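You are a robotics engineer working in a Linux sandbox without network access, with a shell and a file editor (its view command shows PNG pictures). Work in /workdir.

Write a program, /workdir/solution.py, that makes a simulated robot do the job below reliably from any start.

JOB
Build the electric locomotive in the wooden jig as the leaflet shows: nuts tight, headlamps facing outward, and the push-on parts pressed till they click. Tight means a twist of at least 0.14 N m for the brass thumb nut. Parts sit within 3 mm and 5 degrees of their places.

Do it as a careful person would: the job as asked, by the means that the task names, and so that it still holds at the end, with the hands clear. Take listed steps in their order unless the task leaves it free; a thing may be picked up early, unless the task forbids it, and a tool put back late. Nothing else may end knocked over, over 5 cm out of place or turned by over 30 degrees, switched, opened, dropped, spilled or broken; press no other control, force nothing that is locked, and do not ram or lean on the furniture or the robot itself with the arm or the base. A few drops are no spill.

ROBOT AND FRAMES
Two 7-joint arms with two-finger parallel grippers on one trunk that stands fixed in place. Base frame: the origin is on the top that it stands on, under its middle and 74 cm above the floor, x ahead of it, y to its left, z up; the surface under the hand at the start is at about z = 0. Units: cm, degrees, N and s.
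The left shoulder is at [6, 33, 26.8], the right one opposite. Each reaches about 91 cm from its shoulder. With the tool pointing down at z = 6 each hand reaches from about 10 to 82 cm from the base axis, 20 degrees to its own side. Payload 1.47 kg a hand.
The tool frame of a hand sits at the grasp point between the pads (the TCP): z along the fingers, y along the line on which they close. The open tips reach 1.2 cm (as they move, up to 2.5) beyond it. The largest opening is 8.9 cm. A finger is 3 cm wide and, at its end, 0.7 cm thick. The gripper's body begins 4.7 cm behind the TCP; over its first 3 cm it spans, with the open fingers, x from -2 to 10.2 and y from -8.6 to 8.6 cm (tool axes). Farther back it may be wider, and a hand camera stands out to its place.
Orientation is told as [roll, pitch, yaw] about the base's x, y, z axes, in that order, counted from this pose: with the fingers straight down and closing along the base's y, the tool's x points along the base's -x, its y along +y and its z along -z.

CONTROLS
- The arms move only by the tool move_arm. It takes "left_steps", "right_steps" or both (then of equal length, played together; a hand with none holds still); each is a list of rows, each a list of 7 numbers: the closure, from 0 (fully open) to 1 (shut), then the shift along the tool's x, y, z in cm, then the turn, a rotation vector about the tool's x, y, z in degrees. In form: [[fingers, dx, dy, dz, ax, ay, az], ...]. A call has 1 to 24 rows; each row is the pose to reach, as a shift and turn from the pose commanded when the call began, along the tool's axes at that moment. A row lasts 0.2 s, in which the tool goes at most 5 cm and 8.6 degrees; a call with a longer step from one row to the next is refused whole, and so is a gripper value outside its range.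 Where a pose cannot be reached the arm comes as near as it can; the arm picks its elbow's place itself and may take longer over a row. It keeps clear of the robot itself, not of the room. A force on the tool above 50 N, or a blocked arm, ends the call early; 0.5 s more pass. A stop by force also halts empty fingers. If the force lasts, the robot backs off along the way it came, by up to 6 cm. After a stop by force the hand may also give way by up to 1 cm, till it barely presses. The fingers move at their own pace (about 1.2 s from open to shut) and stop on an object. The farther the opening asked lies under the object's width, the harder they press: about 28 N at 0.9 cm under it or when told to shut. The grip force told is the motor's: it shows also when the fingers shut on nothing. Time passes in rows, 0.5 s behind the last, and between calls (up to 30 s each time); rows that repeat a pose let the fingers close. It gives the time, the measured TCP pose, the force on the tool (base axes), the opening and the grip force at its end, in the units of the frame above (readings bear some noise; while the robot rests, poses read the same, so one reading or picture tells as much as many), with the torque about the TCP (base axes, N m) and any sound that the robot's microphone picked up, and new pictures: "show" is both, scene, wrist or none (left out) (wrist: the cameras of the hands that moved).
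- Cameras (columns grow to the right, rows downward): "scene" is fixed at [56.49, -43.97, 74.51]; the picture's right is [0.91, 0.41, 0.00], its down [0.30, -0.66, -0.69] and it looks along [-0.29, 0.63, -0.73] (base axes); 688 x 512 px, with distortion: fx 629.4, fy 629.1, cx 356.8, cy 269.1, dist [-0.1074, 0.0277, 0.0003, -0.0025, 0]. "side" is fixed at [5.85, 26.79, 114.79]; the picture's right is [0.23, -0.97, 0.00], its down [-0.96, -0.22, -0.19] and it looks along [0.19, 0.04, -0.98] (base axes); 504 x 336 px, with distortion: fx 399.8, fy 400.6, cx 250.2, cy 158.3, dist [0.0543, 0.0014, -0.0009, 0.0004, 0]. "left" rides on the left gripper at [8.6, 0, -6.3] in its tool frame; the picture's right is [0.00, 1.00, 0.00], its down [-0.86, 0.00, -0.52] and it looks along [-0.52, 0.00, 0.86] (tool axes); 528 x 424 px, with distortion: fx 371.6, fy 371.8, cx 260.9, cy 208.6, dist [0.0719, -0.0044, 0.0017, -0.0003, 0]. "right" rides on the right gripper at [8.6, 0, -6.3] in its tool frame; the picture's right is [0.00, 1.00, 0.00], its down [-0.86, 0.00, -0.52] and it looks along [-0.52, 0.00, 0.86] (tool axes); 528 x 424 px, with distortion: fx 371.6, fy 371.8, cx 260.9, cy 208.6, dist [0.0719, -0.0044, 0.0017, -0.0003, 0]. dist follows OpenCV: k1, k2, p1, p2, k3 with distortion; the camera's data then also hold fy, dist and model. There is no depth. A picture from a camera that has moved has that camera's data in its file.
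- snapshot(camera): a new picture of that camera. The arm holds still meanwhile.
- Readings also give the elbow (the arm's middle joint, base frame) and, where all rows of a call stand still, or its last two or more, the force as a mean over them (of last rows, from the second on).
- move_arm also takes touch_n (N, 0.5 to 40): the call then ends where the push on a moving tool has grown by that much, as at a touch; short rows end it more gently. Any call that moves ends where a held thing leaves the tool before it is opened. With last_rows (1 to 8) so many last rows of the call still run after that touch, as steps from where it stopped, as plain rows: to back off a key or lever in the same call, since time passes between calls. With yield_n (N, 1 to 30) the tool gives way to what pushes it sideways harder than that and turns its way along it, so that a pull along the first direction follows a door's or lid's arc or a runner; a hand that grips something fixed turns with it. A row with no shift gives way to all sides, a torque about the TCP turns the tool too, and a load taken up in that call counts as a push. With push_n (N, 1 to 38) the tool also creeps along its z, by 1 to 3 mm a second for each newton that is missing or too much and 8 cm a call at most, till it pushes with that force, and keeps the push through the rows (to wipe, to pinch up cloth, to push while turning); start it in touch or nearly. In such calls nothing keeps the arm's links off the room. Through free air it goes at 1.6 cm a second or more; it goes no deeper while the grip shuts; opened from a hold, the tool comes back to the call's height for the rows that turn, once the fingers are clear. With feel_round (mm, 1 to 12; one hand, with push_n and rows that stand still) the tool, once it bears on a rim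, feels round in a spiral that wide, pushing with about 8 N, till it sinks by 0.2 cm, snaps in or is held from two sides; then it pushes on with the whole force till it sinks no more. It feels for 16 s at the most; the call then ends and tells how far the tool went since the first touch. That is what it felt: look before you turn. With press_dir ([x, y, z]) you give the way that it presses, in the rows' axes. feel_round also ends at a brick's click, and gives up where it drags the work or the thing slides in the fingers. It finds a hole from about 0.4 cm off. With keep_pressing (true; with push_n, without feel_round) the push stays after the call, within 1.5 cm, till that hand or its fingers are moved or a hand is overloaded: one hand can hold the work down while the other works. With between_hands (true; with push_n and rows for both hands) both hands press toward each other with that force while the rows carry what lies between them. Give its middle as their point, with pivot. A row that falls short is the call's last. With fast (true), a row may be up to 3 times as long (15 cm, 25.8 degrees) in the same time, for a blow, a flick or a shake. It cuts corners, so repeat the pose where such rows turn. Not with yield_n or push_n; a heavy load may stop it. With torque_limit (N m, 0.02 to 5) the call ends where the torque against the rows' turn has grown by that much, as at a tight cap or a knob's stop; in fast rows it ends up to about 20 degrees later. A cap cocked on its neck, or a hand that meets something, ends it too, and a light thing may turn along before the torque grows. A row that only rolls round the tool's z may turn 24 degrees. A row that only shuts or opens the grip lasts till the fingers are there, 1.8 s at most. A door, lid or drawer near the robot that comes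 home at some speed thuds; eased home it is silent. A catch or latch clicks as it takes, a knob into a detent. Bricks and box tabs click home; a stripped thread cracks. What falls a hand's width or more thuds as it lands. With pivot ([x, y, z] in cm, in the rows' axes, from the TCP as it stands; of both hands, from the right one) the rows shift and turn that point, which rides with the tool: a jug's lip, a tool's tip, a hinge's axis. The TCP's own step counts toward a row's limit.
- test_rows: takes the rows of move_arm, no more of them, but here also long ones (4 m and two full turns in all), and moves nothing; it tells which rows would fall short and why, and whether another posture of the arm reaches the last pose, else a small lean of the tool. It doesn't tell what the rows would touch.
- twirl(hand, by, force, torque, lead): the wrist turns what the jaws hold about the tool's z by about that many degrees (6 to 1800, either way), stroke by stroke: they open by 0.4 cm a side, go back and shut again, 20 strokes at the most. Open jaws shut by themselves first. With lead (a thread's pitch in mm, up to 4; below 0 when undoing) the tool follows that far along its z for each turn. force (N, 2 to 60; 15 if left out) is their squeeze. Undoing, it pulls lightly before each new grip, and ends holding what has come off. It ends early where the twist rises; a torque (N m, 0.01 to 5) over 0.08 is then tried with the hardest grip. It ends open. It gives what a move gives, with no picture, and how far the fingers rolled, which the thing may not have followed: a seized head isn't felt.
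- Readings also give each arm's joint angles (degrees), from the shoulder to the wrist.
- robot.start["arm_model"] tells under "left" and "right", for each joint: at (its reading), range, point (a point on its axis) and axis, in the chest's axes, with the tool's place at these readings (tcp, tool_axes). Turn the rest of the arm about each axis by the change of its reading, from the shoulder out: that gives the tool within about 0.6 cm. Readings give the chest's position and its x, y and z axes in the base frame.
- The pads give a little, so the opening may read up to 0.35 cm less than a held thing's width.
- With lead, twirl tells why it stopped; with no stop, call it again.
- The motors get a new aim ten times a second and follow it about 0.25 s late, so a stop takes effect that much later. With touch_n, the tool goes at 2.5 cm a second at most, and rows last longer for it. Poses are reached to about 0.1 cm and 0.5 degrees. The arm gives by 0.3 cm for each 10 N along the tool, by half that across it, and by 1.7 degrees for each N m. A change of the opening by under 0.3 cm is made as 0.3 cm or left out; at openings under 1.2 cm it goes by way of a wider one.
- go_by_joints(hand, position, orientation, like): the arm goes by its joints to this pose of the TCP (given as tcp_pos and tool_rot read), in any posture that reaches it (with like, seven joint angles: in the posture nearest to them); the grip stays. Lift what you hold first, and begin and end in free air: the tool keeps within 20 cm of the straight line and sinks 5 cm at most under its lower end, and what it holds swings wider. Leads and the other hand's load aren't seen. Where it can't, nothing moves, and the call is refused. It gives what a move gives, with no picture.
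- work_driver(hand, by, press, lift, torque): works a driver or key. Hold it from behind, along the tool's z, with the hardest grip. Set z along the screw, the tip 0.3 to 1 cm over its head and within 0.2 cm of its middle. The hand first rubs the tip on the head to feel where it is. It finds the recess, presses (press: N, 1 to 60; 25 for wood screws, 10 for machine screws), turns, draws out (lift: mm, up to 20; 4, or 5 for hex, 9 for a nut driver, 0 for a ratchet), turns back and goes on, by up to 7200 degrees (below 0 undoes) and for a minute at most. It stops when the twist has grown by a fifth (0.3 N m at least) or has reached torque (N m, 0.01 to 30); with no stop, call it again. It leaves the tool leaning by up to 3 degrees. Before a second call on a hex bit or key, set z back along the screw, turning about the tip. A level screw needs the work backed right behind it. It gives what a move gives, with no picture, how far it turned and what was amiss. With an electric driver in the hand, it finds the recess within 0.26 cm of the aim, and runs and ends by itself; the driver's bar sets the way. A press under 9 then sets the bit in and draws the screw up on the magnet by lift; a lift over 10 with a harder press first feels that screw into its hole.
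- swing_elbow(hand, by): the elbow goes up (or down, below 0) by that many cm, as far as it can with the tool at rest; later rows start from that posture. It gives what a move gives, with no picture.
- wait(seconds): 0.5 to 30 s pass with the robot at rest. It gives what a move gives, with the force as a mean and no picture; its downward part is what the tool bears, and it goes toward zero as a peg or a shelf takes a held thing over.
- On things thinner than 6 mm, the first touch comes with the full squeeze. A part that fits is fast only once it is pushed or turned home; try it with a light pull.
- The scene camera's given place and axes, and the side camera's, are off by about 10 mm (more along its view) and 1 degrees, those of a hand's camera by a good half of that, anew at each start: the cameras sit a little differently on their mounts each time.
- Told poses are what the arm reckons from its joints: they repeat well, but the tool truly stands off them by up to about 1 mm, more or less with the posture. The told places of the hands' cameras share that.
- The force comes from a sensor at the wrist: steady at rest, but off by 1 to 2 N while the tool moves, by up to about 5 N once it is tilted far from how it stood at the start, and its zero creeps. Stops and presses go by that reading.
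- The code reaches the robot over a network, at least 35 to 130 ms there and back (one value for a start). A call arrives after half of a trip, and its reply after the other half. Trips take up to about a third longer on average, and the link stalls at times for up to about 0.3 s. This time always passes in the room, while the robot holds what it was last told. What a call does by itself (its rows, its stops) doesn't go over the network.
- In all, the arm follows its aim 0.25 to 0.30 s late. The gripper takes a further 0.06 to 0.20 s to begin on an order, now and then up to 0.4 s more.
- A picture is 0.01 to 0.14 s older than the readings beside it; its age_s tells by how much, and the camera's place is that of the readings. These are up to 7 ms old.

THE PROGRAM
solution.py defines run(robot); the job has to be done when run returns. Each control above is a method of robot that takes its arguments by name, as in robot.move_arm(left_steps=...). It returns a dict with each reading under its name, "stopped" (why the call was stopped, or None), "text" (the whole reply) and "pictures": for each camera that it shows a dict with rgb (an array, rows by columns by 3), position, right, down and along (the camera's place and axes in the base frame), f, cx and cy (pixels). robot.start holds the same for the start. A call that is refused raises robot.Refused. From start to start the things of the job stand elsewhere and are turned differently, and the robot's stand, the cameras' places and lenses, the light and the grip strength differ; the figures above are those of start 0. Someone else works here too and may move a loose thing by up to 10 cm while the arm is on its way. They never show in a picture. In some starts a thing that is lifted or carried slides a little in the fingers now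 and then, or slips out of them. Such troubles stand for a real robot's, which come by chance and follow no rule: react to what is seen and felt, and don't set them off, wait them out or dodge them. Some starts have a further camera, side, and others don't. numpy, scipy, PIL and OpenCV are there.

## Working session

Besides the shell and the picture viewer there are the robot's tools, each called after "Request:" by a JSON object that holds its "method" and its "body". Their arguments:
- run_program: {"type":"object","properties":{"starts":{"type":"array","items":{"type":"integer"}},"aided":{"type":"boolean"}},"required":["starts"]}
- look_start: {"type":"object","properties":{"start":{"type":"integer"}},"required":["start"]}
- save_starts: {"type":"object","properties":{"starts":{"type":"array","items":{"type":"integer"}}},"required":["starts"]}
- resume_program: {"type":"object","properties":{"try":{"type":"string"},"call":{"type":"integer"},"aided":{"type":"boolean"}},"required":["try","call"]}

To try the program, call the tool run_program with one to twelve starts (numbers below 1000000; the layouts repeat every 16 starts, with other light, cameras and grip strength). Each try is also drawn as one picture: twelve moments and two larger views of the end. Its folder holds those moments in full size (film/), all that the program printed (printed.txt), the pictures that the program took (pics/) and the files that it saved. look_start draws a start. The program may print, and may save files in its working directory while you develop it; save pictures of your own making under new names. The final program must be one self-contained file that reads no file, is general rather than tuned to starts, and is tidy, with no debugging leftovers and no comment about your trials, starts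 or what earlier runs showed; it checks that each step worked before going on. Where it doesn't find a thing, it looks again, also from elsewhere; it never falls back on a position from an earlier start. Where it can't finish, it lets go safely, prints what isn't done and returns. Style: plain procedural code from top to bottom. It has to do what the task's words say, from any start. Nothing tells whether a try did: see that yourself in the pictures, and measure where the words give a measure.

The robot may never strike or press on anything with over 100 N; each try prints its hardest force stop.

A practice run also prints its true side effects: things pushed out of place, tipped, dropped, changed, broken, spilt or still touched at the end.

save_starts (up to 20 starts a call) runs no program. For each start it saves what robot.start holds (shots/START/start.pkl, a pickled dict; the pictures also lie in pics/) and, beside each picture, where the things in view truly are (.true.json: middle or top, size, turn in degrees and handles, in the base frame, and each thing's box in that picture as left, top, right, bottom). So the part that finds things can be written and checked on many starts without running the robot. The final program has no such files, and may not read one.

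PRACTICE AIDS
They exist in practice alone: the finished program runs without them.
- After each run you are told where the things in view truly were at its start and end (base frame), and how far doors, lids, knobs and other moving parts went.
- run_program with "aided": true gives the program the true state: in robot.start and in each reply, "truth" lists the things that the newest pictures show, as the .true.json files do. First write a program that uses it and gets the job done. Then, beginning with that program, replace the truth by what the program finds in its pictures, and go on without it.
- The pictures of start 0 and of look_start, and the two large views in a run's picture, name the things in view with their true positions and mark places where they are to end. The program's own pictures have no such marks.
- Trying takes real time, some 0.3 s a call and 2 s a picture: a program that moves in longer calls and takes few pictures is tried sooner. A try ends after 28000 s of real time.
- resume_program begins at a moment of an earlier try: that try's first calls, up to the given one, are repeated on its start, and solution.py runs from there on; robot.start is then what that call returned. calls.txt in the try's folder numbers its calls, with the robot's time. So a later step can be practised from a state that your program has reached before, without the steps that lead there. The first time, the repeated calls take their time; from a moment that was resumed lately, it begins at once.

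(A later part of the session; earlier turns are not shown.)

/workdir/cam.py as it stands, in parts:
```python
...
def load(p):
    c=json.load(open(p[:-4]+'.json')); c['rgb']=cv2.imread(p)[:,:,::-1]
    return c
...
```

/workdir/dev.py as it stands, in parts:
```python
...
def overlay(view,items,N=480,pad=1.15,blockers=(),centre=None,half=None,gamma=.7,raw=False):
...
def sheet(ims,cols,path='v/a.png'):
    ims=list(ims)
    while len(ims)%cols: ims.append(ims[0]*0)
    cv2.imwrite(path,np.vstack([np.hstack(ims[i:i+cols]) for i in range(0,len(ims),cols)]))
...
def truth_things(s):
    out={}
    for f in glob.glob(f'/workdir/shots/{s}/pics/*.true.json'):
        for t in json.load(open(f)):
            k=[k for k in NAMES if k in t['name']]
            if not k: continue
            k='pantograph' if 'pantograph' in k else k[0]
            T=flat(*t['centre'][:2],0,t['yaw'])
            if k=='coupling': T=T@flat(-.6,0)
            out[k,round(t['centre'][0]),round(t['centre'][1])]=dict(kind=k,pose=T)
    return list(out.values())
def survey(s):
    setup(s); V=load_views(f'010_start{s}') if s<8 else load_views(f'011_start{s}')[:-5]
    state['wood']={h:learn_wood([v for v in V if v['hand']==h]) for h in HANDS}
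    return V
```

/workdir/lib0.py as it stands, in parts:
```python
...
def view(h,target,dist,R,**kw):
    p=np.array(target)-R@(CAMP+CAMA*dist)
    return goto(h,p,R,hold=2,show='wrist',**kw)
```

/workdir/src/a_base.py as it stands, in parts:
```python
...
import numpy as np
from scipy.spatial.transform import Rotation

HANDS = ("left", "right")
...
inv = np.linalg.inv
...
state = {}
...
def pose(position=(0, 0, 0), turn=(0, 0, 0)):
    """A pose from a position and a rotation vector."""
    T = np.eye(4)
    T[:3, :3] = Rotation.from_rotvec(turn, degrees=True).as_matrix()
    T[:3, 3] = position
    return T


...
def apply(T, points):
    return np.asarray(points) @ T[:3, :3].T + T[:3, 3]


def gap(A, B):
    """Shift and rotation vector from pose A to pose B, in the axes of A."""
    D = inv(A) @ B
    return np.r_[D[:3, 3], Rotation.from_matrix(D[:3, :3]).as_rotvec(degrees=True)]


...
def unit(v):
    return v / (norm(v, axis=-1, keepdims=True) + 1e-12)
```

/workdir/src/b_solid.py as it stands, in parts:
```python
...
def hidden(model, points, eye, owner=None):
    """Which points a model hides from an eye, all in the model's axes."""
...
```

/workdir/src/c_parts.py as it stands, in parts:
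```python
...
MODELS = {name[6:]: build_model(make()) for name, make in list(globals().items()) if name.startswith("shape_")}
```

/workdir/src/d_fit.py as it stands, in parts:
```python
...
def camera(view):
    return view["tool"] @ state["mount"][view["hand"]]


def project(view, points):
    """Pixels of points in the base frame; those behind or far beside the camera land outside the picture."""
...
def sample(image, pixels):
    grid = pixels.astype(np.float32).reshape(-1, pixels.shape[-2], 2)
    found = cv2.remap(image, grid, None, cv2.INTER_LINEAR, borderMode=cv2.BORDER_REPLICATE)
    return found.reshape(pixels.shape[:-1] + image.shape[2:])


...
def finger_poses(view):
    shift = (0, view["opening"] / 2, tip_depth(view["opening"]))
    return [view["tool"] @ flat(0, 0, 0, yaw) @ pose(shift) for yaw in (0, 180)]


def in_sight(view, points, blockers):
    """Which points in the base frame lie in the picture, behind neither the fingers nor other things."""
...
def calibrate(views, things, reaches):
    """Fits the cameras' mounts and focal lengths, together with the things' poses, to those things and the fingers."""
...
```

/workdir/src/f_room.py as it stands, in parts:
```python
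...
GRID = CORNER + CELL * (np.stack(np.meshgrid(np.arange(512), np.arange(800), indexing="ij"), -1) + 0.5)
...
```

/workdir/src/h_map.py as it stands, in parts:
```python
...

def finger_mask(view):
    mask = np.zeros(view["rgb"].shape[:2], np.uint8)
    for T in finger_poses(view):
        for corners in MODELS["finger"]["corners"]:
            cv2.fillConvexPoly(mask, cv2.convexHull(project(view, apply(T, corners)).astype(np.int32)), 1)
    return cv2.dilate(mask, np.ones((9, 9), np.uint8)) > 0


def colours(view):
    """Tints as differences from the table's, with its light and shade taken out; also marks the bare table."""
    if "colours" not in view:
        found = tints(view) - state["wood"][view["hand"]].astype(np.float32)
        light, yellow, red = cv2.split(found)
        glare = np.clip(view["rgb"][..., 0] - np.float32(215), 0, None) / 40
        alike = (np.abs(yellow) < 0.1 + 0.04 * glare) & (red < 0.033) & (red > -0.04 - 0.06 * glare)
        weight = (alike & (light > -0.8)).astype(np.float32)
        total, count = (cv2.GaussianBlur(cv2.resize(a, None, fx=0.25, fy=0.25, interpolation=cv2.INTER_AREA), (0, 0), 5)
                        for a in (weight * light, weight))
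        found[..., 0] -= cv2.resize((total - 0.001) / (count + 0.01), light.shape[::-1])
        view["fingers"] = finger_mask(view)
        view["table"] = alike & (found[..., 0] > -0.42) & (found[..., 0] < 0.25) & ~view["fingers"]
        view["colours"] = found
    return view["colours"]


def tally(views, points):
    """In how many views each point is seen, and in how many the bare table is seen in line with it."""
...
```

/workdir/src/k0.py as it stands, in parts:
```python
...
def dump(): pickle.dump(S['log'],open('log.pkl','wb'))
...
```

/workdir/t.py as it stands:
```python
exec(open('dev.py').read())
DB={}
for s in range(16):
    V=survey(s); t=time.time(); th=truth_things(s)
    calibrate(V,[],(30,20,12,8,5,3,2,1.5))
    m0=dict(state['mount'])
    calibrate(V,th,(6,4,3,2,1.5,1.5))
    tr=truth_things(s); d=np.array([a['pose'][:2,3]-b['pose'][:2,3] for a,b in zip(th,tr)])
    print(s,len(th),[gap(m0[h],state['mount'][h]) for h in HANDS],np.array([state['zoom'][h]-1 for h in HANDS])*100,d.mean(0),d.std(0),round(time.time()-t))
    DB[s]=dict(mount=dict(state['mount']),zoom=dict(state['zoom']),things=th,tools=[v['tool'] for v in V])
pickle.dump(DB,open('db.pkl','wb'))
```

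```bash
cd /workdir && ls shots/3/pics; python -c "
import json;d=json.load(open('shots/3/pics/000_right.true.json'));print(str(d)[:700])"
```

```text
000_left.json
000_left.png
000_left.true.json
000_right.json
000_right.png
000_right.true.json
000_scene.json
000_scene.png
000_scene.true.json
000_side.json
000_side.png
000_side.true.json
{'time_s': 0.0, 'things': [{'name': 'cast chassis block', 'centre': [42.7, 8.0, 2.8], 'size': [16.8, 2.4, 5.5], 'yaw': 81.0, 'tilt': 0, 'foot_top_z': [0.0, 5.5], 'box': [505, 98, 533, 135]}, {'name': 'red driving wheelset', 'centre': [20.0, 9.3, 1.4], 'size': [2.9, 3.9, 2.9], 'yaw': -109.0, 'tilt': 11, 'foot_top_z': [-0.3, 3.1]}, {'name': 'red driving wheelset', 'centre': [28.6, 22.1, 1.4], 'size': [2.9, 3.9, 2.9], 'yaw': -89.0, 'tilt': 11, 'foot_top_z': [-0.3, 3.1]}, {'name': 'twin-worm motor', 'centre': [37.6, 23.2, 1.0], 'size': [9.0, 1.7, 2.0], 'yaw': 43.0, 'tilt': 0, 'foot_top_z': [0.0, 2.0]}, {'name': 'black footplate', 'centre': [39.6, -21.8, 1.1], 'size': [22.6, 5.8, 2.2], 'yaw': -17
```

```bash
cd /workdir && sed -i "s/for t in json.load(open(f)):/for t in json.load(open(f))['things']:/" dev.py && python t.py
```

```text
0 16 [array([-0.02,  0.17, -0.27, -0.35,  0.09,  0.01]), array([ 0.05, -0.05,  0.04, -0.29, -0.22,  0.03])] [-0.79 -0.12] [-0.08 -0.02] [0.07 0.05] 7
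1 16 [array([-0.04,  0.02,  0.01,  0.09,  0.21, -0.01]), array([-0.01, -0.01,  0.06,  0.01,  0.11,  0.17])] [-0.11 -0.53] [-0.03  0.09] [0.04 0.05] 5
2 16 [array([ 0.12,  0.07, -0.13, -0.15, -0.42,  0.48]), array([-0.24,  0.16,  0.33,  0.28,  0.27,  0.07])] [-0.45  0.59] [0.03 0.14] [0.12 0.1 ] 6
3 16 [array([-0.04, -0.15,  0.2 ,  0.14, -0.29, -0.46]), array([-0.03, -0.05,  0.08, -0.34,  0.03, -0.22])] [-1.07 -0.72] [ 0.09 -0.08] [0.09 0.06] 5
4 16 [array([0.01, 0.04, 0.07, 0.12, 0.1 , 0.19]), array([ 0.13, -0.19, -0.48, -0.33,  0.42, -0.35])] [-1.21 -0.03] [0.14 0.17] [0.09 0.22] 4
5 16 [array([-0.01,  0.02, -0.04,  0.04, -0.02, -0.16]), array([-0.02,  0.02, -0.14, -0.25,  0.31,  0.08])] [ 0.17 -0.31] [-0.05  0.  ] [0.03 0.05] 6
6 16 [array([-0.08,  0.11,  0.16,  0.94, -0.01, -0.48]), array([ 0.03,  0.05, -0.04,  0.37, -0.1 ,  0.16])] [-1.29  0.15] [0.25 0.01] [0.24 0.14] 3
7 16 [array([-0.  ,  0.04,  0.01,  0.26, -0.04, -0.12]), array([-0.03, -0.06, -0.03, -0.15,  0.11,  0.27])] [-0.29 -0.01] [ 0.   -0.09] [0.06 0.04] 3
8 16 [array([ 0.02, -0.  ,  0.03, -0.01, -0.15, -0.07]), array([ 0.03, -0.02, -0.  , -0.15, -0.17, -0.02])] [-0.22  0.1 ] [-0.01 -0.08] [0.03 0.06] 3
9 16 [array([ 0.02, -0.14,  0.07, -0.22, -0.32, -0.97]), array([ 0.17, -0.01, -0.01,  0.02, -0.57,  0.71])] [-0.57  0.27] [0.04 0.04] [0.14 0.16] 3
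10 16 [array([-0.13, -0.11,  0.2 ,  0.  ,  0.  , -1.27]), array([ 0.12, -0.11, -0.27,  0.18, -0.02, -0.51])] [-0.69 -0.64] [-0.    0.04] [0.11 0.15] 4
11 16 [array([-0.  ,  0.02,  0.01,  0.14,  0.  , -0.07]), array([-0.11, -0.09,  0.29,  0.39, -0.23, -1.5 ])] [-0.18 -1.49] [-0.03  0.04] [0.04 0.04] 3
12 16 [array([-0.08, -0.03,  0.17,  0.32, -0.07, -0.96]), array([ 0.19, -0.04, -0.26,  0.06, -0.12, -0.38])] [-1.03 -0.97] [0.07 0.17] [0.07 0.08] 3
13 16 [array([-0.38, -0.31, -0.6 , -0.4 ,  0.63,  0.57]), array([-0.01, -0.07, -0.13, -0.16,  0.31, -0.89])] [ 0.52 -0.65] [0.02 0.09] [0.05 0.04] 3
14 16 [array([-0.02, -0.01,  0.02, -0.07,  0.06, -0.11]), array([-0.  ,  0.02, -0.04, -0.13,  0.67,  1.18])] [-0.11 -0.75] [ 0.07 -0.04] [0.05 0.08] 4
15 16 [array([ 0.03,  0.01,  0.05,  0.05, -0.12,  0.14]), array([-0.16, -0.03,  0.25,  0.3 , -0.05, -1.15])] [-0.46 -0.49] [-0.07 -0.11] [0.06 0.09] 3
```

```bash
cd /workdir && cat > t.py <<'E'
exec(open('dev.py').read())
ims=[]
for s,h in ((10,'left'),(11,'right'),(13,'left')):
    V=survey(s); calibrate(V,[],(30,20,12,8,5,3,2,1.5))
    v=[v for v in V if v['hand']==h][3]
    ims+=[overlay(v,[('finger',F)],centre=(x,340),half=95,gamma=.5,N=330) for F,x in zip(finger_poses(v)[::-1],(70,450))]
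    D=pickle.load(open('db.pkl','rb'))[s]; state.update(mount=D['mount'],zoom=D['zoom'])
    ims+=[overlay(v,[('finger',F)],centre=(x,340),half=95,gamma=.5,N=330) for F,x in zip(finger_poses(v)[::-1],(70,450))]
sheet(ims,4)
E
python t.py
```

```text
(no output)
```

View /workdir/v/a.png

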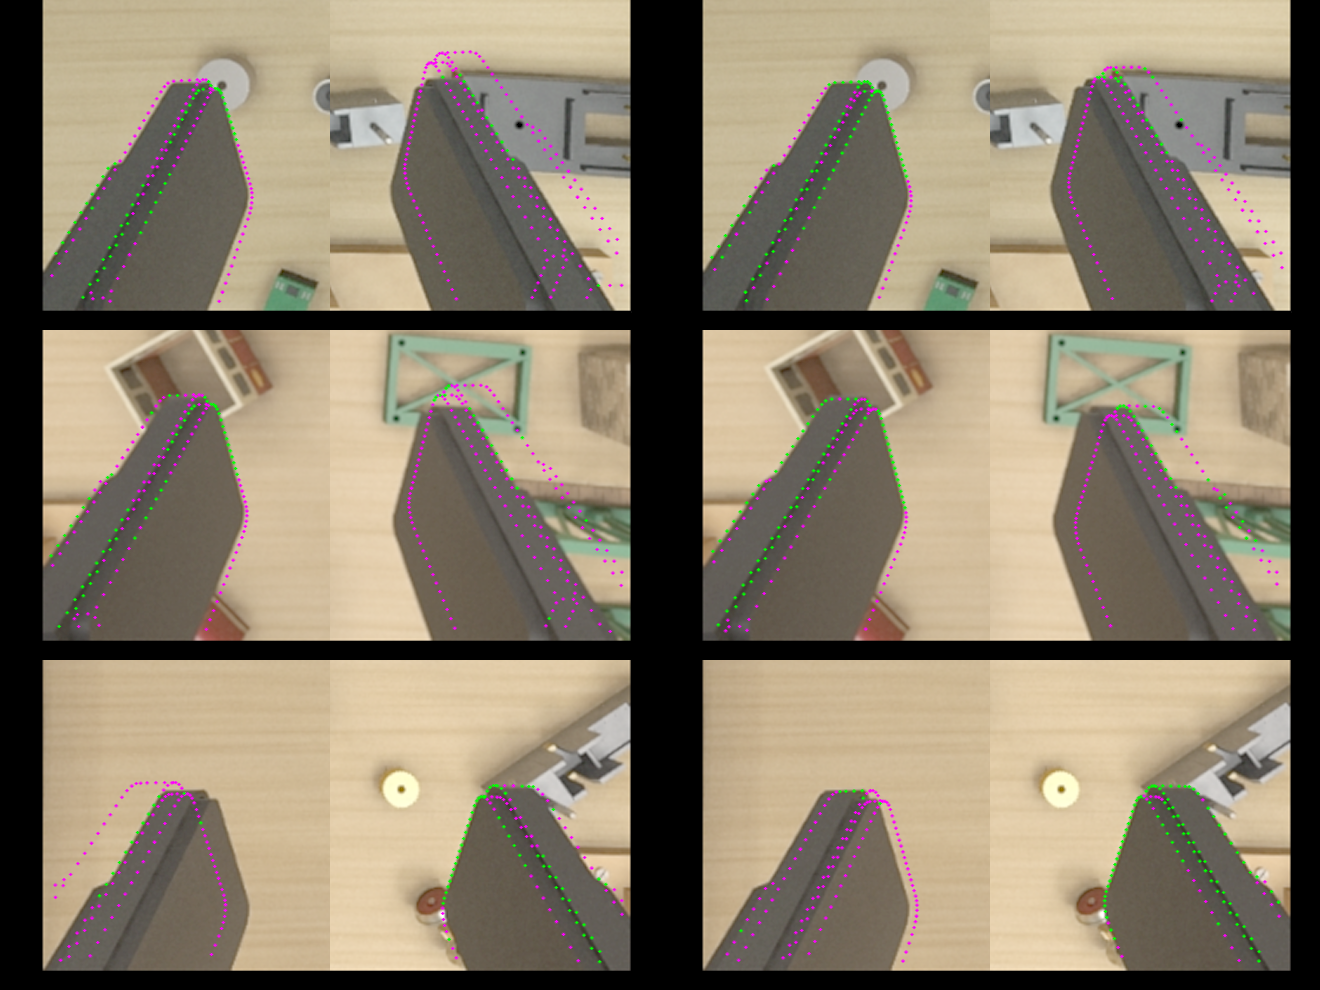

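```bash
cd /workdir && python - <<'E'
s=open('src/h_map.py').read()
a=s.index('def finger_mask'); b=s.index('def colours')
s=s[:a]+'''def silhouette(view, solids):
    """Which pixels the given pairs of kind and pose cover."""
    mask = np.zeros(view["rgb"].shape[:2], np.uint8)
    for kind, T in solids:
        corners = MODELS[kind]["corners"]
        pixels = np.rint(8 * project(view, apply(T, np.vstack(corners)))).astype(np.int32)
        for solid in np.split(pixels, np.cumsum([len(c) for c in corners])[:-1]):
            cv2.fillConvexPoly(mask, cv2.convexHull(solid), 1, shift=3)
    return mask


def finger_mask(view):
    return silhouette(view, [("finger", F) for F in finger_poses(view)])


def find_fingers(views):
    """Shifts a camera's mount until the fingers cover what stays dark in all its pictures."""
    hand = views[0]["hand"]
    brightest = np.max([view["rgb"][220:-10, :, 1] for view in views], 0)
    dark = cv2.threshold(brightest, 0, 1, cv2.THRESH_BINARY_INV + cv2.THRESH_OTSU)[1]

    def mismatch(shift):
        state["mount"][hand] = state["told mount"][hand] @ pose(shift)
        return np.count_nonzero(finger_mask(views[0])[220:-10] != dark)
    options = dict(initial_simplex=np.vstack([np.zeros(3), 0.5 * np.eye(3)]), xatol=0.02, fatol=20)
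    mismatch(minimize(mismatch, np.zeros(3), method="Nelder-Mead", options=options).x)


'''+s[b:]
s=s.replace('view["fingers"] = finger_mask(view)','view["fingers"] = cv2.dilate(finger_mask(view), np.ones((9, 9), np.uint8)) > 0')
open('src/h_map.py','w').write(s)
s=open('src/a_base.py').read().replace('from scipy.spatial','from scipy.optimize import minimize\nfrom scipy.spatial')
open('src/a_base.py','w').write(s)
E
cat > t.py <<'E'
exec(open('dev.py').read())
DB={}
for s in range(16):
    V=survey(s); t=time.time(); th=truth_things(s)
    for h in HANDS: find_fingers([v for v in V if v['hand']==h][:5])
    m00=dict(state['mount'])
    calibrate(V,[],(4,3,2,1.5))
    m0=dict(state['mount'])
    calibrate(V,th,(6,4,3,2,1.5,1.5))
    tr=truth_things(s); d=np.array([a['pose'][:2,3]-b['pose'][:2,3] for a,b in zip(th,tr)])
    print(s,*[gap(m0[h],state['mount'][h]) for h in HANDS],np.array([state['zoom'][h]-1 for h in HANDS])*100,d.mean(0),d.std(0),round(time.time()-t))
    DB[s]=dict(mount=dict(state['mount']),zoom=dict(state['zoom']),things=th,tools=[v['tool'] for v in V])
pickle.dump(DB,open('db.pkl','wb'))
E
python t.py
```

```text
0 [ 0.01 -0.07  0.1  -0.29 -0.04  0.02] [ 0.06 -0.06  0.05 -0.39 -0.26  0.05] [-0.17 -0.08] [-0.13 -0.02] [0.03 0.04] 7
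1 [-0.04  0.02  0.01  0.09  0.21 -0.01] [-0.01 -0.01  0.06 -0.    0.11  0.17] [-0.11 -0.53] [-0.03  0.09] [0.04 0.05] 3
2 [-0.   -0.01  0.02 -0.07  0.03 -0.  ] [ 0.01  0.1  -0.01  0.68  0.01  0.12] [-0.02 -0.33] [-0.01  0.13] [0.03 0.03] 5
3 [ 0.03  0.01  0.01  0.08 -0.15  0.04] [-0.03 -0.05  0.08 -0.36  0.05 -0.21] [-0.18 -0.68] [ 0.09 -0.1 ] [0.09 0.06] 3
4 [ 0.01 -0.02  0.01 -0.1  -0.05 -0.04] [-0.05 -0.07  0.04 -0.37  0.23 -0.03] [ 0.07 -0.06] [ 0.02 -0.  ] [0.03 0.03] 2
5 [-0.01  0.01 -0.01  0.03  0.01 -0.11] [ 0.    0.    0.02  0.03 -0.04 -0.03] [-0.03  0.05] [-0.07 -0.04] [0.04 0.03] 4
6 [-0.01  0.03 -0.01  0.22  0.03 -0.06] [ 0.02 -0.1   0.08 -0.58 -0.06  0.04] [-0.12 -0.34] [ 0.05 -0.04] [0.04 0.05] 3
7 [-0.    0.04  0.01  0.26 -0.04 -0.12] [ 0.01 -0.01  0.   -0.1  -0.09 -0.05] [-0.29 -0.01] [ 0.   -0.09] [0.06 0.04] 3
8 [ 0.02 -0.    0.03 -0.01 -0.15 -0.07] [ 0.03 -0.02 -0.   -0.15 -0.17 -0.02] [-0.22  0.1 ] [-0.01 -0.08] [0.03 0.06] 3
9 [ 0.01 -0.02  0.03 -0.13 -0.08 -0.05] [-0.05 -0.    0.04 -0.02  0.27  0.02] [-0.11 -0.46] [ 0.   -0.09] [0.03 0.04] 3
10 [-0.01  0.   -0.02  0.01  0.05  0.02] [-0.03  0.04  0.01  0.25  0.2   0.07] [ 0.29 -0.3 ] [-0.01  0.06] [0.03 0.04] 5
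11 [-0.01  0.02  0.02  0.17  0.03 -0.07] [-0.02  0.03  0.04  0.23  0.01 -0.17] [-0.34 -0.51] [-0.03 -0.01] [0.04 0.05] 3
12 [-0.01  0.01 -0.01  0.06  0.07  0.08] [-0.07  0.02 -0.03  0.    0.4   0.1 ] [0.19 0.05] [0.07 0.08] [0.05 0.03] 3
13 [-0.01 -0.03  0.04 -0.16  0.05  0.04] [-0.05 -0.03 -0.   -0.28  0.25 -0.01] [-0.23  0.15] [0.04 0.02] [0.07 0.07] 3
14 [-0.01 -0.02  0.02 -0.1   0.04 -0.04] [-0.05 -0.06  0.03 -0.34  0.26  0.05] [-0.07 -0.07] [ 0.03 -0.01] [0.03 0.04] 3
15 [ 0.04  0.01  0.    0.04 -0.2   0.04] [-0.01  0.01  0.02  0.04  0.1   0.06] [ 0.01 -0.29] [-0.02 -0.01] [0.04 0.03] 3
```

```bash
cd /workdir && cat >> dev.py <<'E'
def calibrated(s):
    V=survey(s); D=pickle.load(open('/workdir/db.pkl','rb'))[s]; state.update(mount=D['mount'],zoom=D['zoom'])
    for v,T in zip(V,D['tools']): v['tool']=T
    return V,D['things']
E
cat > t.py <<'E'
exec(open('dev.py').read())
S={}
def gather(V,th,tag):
    for v in V:
        C=colours(v); eye=camera(v)[:3,3]
        for t in th:
            m=MODELS[t['kind']];T=t['pose']; e=apply(inv(T),eye)
            c=(unit(e-m['skin'])*m['facing']).sum(1); i=np.flatnonzero(c>0.15); i=i[np.random.rand(len(i))<c[i]*min(1,300/len(i))]
            i=i[in_sight(v,apply(T,m['skin'][i]),[])]
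            if len(i)<5: continue
            i=i[~hidden(m,m['skin'][i],e,m['skin_owner'][i])]
            if len(i)<5: continue
            p=project(v,apply(T,m['skin'][i])); col=sample(C,p); tb=sample(v['table'].astype(np.float32),p)
            for q in set(m['paints'][m['skin_owner'][i]]): k=m['paints'][m['skin_owner'][i]]==q; S.setdefault((t['kind'],q),[]).append(np.c_[col[k],tb[k]])
for s in range(16):
    V,th=calibrated(s); gather(V,th,s)
pickle.dump(S,open('paints.pkl','wb'))
for k in sorted(S):
    a=np.vstack(S[k]); 
    if len(a)>200: print(k[0],k[1],len(a),*[np.percentile(a[:,j],[5,25,50,75,95]) for j in range(3)],round(a[:,3].mean(),2))
E
python t.py
```

```text
board black 1719 [-1.44 -1.   -0.78 -0.6  -0.38] [-0.24 -0.13  0.03  0.13  0.27] [-0.59 -0.4  -0.27 -0.15 -0.  ] 0.01
board brass 423 [-0.43 -0.22 -0.13 -0.04  0.12] [-0.01  0.15  0.22  0.3   0.44] [-0.5  -0.37 -0.31 -0.26 -0.22] 0.0
board green 8095 [-0.45 -0.3  -0.23 -0.12 -0.01] [-0.15 -0.05  0.02  0.11  0.18] [-1.   -0.78 -0.6  -0.43 -0.25] 0.0
board steel 363 [-0.3  -0.2  -0.06  0.15  0.3 ] [-0.28 -0.22 -0.14 -0.05  0.01] [-0.49 -0.4  -0.31 -0.24 -0.18] 0.0
bonnet brass 260 [-1.21 -0.66 -0.38 -0.14  0.14] [-0.3  -0.22 -0.1  -0.02  0.08] [0.08 0.18 0.26 0.4  0.71] 0.0
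bonnet grille 289 [-1.17 -0.91 -0.8  -0.67 -0.39] [0.02 0.14 0.22 0.3  0.37] [0.03 0.06 0.08 0.16 0.32] 0.01
bonnet red 17524 [-1.27 -1.03 -0.77 -0.46 -0.14] [-0.34 -0.32 -0.3  -0.16  0.06] [0.21 0.4  0.58 0.82 1.  ] 0.0
cab cream 2249 [-1.18 -0.62 -0.1   0.25  0.48] [-0.16 -0.11 -0.02  0.04  0.11] [-0.07 -0.05 -0.02  0.02  0.1 ] 0.22
cab glass 298 [-1.14 -0.82 -0.54 -0.3  -0.09] [-0.09 -0.    0.05  0.09  0.14] [-0.04 -0.02 -0.01  0.    0.04] 0.32
cab red 1887 [-1.63 -1.31 -1.05 -0.76 -0.44] [0.01 0.05 0.09 0.14 0.25] [0.09 0.17 0.27 0.41 0.63] 0.01
chassis grey 8167 [-0.94 -0.39 -0.09  0.08  0.25] [-0.38 -0.36 -0.34 -0.28 -0.05] [-0.08 -0.07 -0.06 -0.04  0.02] 0.02
chassis steel 274 [-0.84 -0.45 -0.26 -0.04  0.23] [-0.33 -0.3  -0.27 -0.23 -0.16] [-0.06 -0.05 -0.04 -0.02 -0.  ] 0.01
coupling iron 5054 [-1.23 -0.83 -0.56 -0.28 -0.03] [-0.3  -0.25 -0.18 -0.01  0.13] [-0.06 -0.04 -0.02  0.    0.03] 0.03
disc hole 339 [-1.42 -1.14 -0.91 -0.68 -0.41] [-0.29 -0.24 -0.19 -0.13 -0.05] [-0.01  0.01  0.03  0.04  0.08] 0.0
disc lead 17231 [-0.54 -0.17 -0.01  0.19  0.42] [-0.34 -0.32 -0.29 -0.24 -0.02] [-0.04 -0.02 -0.01 -0.    0.04] 0.02
footplate black 9865 [-1.03 -0.67 -0.54 -0.44 -0.32] [-0.35 -0.33 -0.32 -0.3  -0.17] [-0.07 -0.06 -0.05 -0.04  0.  ] 0.0
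motor black 1237 [-1.64 -1.24 -0.9  -0.63 -0.31] [-0.3  -0.21 -0.1   0.    0.15] [-0.03 -0.01  0.01  0.02  0.05] 0.03
motor brass 1714 [-0.51 -0.33 -0.19 -0.06  0.09] [0.01 0.07 0.13 0.2  0.28] [-0.09 -0.07 -0.05 -0.02  0.  ] 0.17
motor steel 4243 [-0.53 -0.34 -0.12  0.12  0.38] [-0.33 -0.28 -0.18 -0.07  0.01] [-0.05 -0.03 -0.01  0.02  0.05] 0.07
motor yellow 841 [0.11 0.19 0.24 0.29 0.36] [-0.08  0.1   0.23  0.42  0.61] [-0.18 -0.14 -0.1  -0.08 -0.05] 0.01
nut brass 8813 [-0.45 -0.15 -0.    0.21  0.5 ] [-0.32  0.24  0.37  0.44  0.56] [-0.16 -0.11 -0.09 -0.06  0.02] 0.0
nut hole 411 [-1.12 -0.81 -0.59 -0.39  0.01] [-0.07  0.59  0.76  1.    1.45] [-0.22 -0.16 -0.13 -0.09 -0.04] 0.01
roof silver 390 [-0.1   0.02  0.07  0.12  0.17] [-0.34 -0.33 -0.33 -0.33 -0.27] [-0.08 -0.07 -0.07 -0.07 -0.04] 0.0
speaker black 2527 [-1.24 -1.06 -0.87 -0.68 -0.19] [-0.34 -0.33 -0.31 -0.27 -0.04] [-0.06 -0.05 -0.04 -0.03  0.01] 0.0
speaker steel 714 [-0.59 -0.37 -0.12  0.16  0.32] [-0.33 -0.29 -0.24 -0.19 -0.13] [-0.06 -0.04 -0.03 -0.01 -0.  ] 0.02
wheelset black 657 [-1.62 -1.46 -1.22 -0.9  -0.24] [-0.21 -0.03  0.06  0.15  0.29] [-0.04 -0.    0.01  0.03  0.05] 0.0
wheelset brass 1196 [-0.63 -0.42 -0.25 -0.01  0.27] [-0.1   0.02  0.1   0.18  0.28] [-0.04 -0.01  0.01  0.02  0.04] 0.37
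wheelset nickel 6203 [-0.63 -0.34 -0.21 -0.01  0.49] [-0.32 -0.18 -0.05  0.04  0.1 ] [-0.07 -0.04 -0.01  0.01  0.04] 0.39
wheelset red 1097 [-1.37 -1.12 -0.92 -0.72 -0.46] [-0.11 -0.    0.06  0.11  0.21] [0.07 0.14 0.21 0.31 0.47] 0.0
wheelset steel 662 [-0.57 -0.35 -0.18 -0.02  0.14] [-0.27 -0.24 -0.2  -0.15 -0.08] [-0.05 -0.03 -0.02 -0.01  0.01] 0.02
```

```bash
cd /workdir && cat > t.py <<'E'
exec(open('dev.py').read())
ims=[]
F=np.dstack([GRID,np.zeros(GRID.shape[:2])])
for s in (0,3,9,12,13,15):
    V,th=calibrated(s)
    for v in V:
        colours(v); v['table']=cv2.erode(v['table'].astype(np.uint8),np.ones((3,3),np.uint8))>0
    seen,bare=tally(V,F)
    im=np.where((bare>0)[...,None],np.uint8([200,200,200]),np.where((seen>0)[...,None],np.uint8([0,0,0]),np.uint8([200,100,0])))
    ims.append(np.ascontiguousarray(im[100:470,40:][::-1,::-1]))
sheet(ims,2)
E
python t.py
```

```text
(no output)
```

View /workdir/v/a.png

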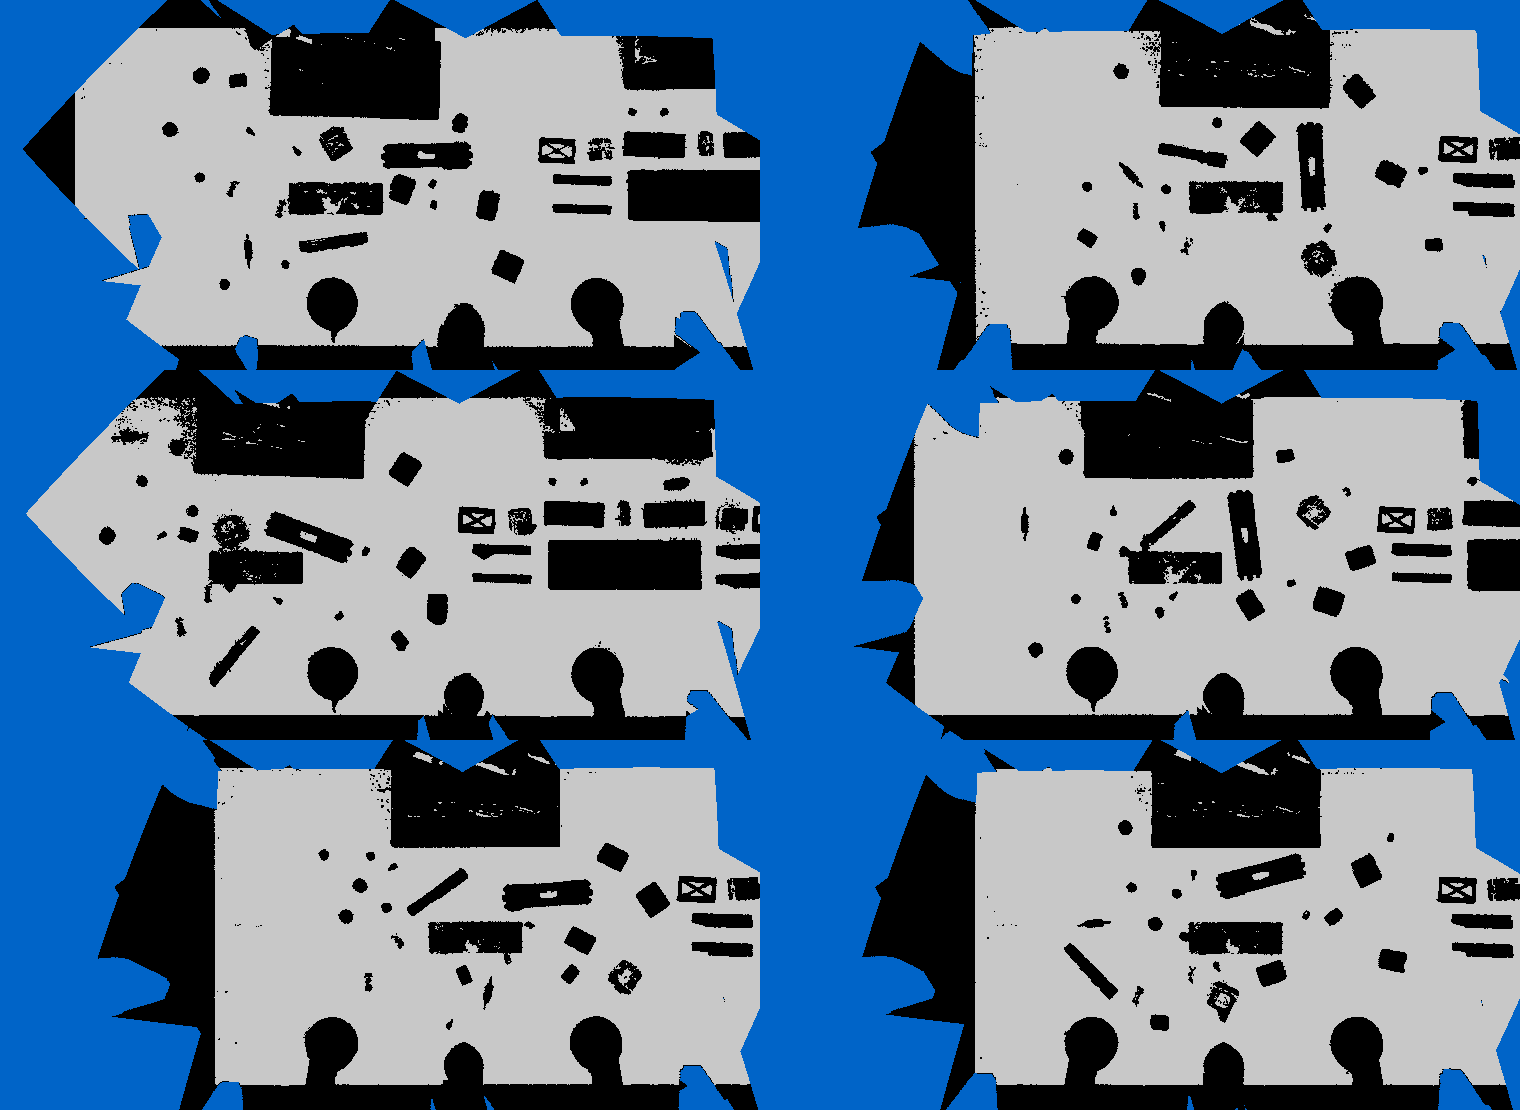

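```bash
cd /workdir && cat > t.py <<'E'
exec(open('dev.py').read())
V,th=calibrated(9); ims=[]
for i in (7,8,5):
    v=V[i]; C=colours(v)
    ims+=[v['rgb'][:,:,::-1],np.dstack([v['table']*255]*3).astype(np.uint8),np.dstack([np.clip(128+C[...,1]*600,0,255),np.clip(128+C[...,1]*600,0,255),np.clip(128+C[...,2]*1800,0,255)]).astype(np.uint8)]
sheet(ims,3)
E
python t.py
```

```text
(no output)
```

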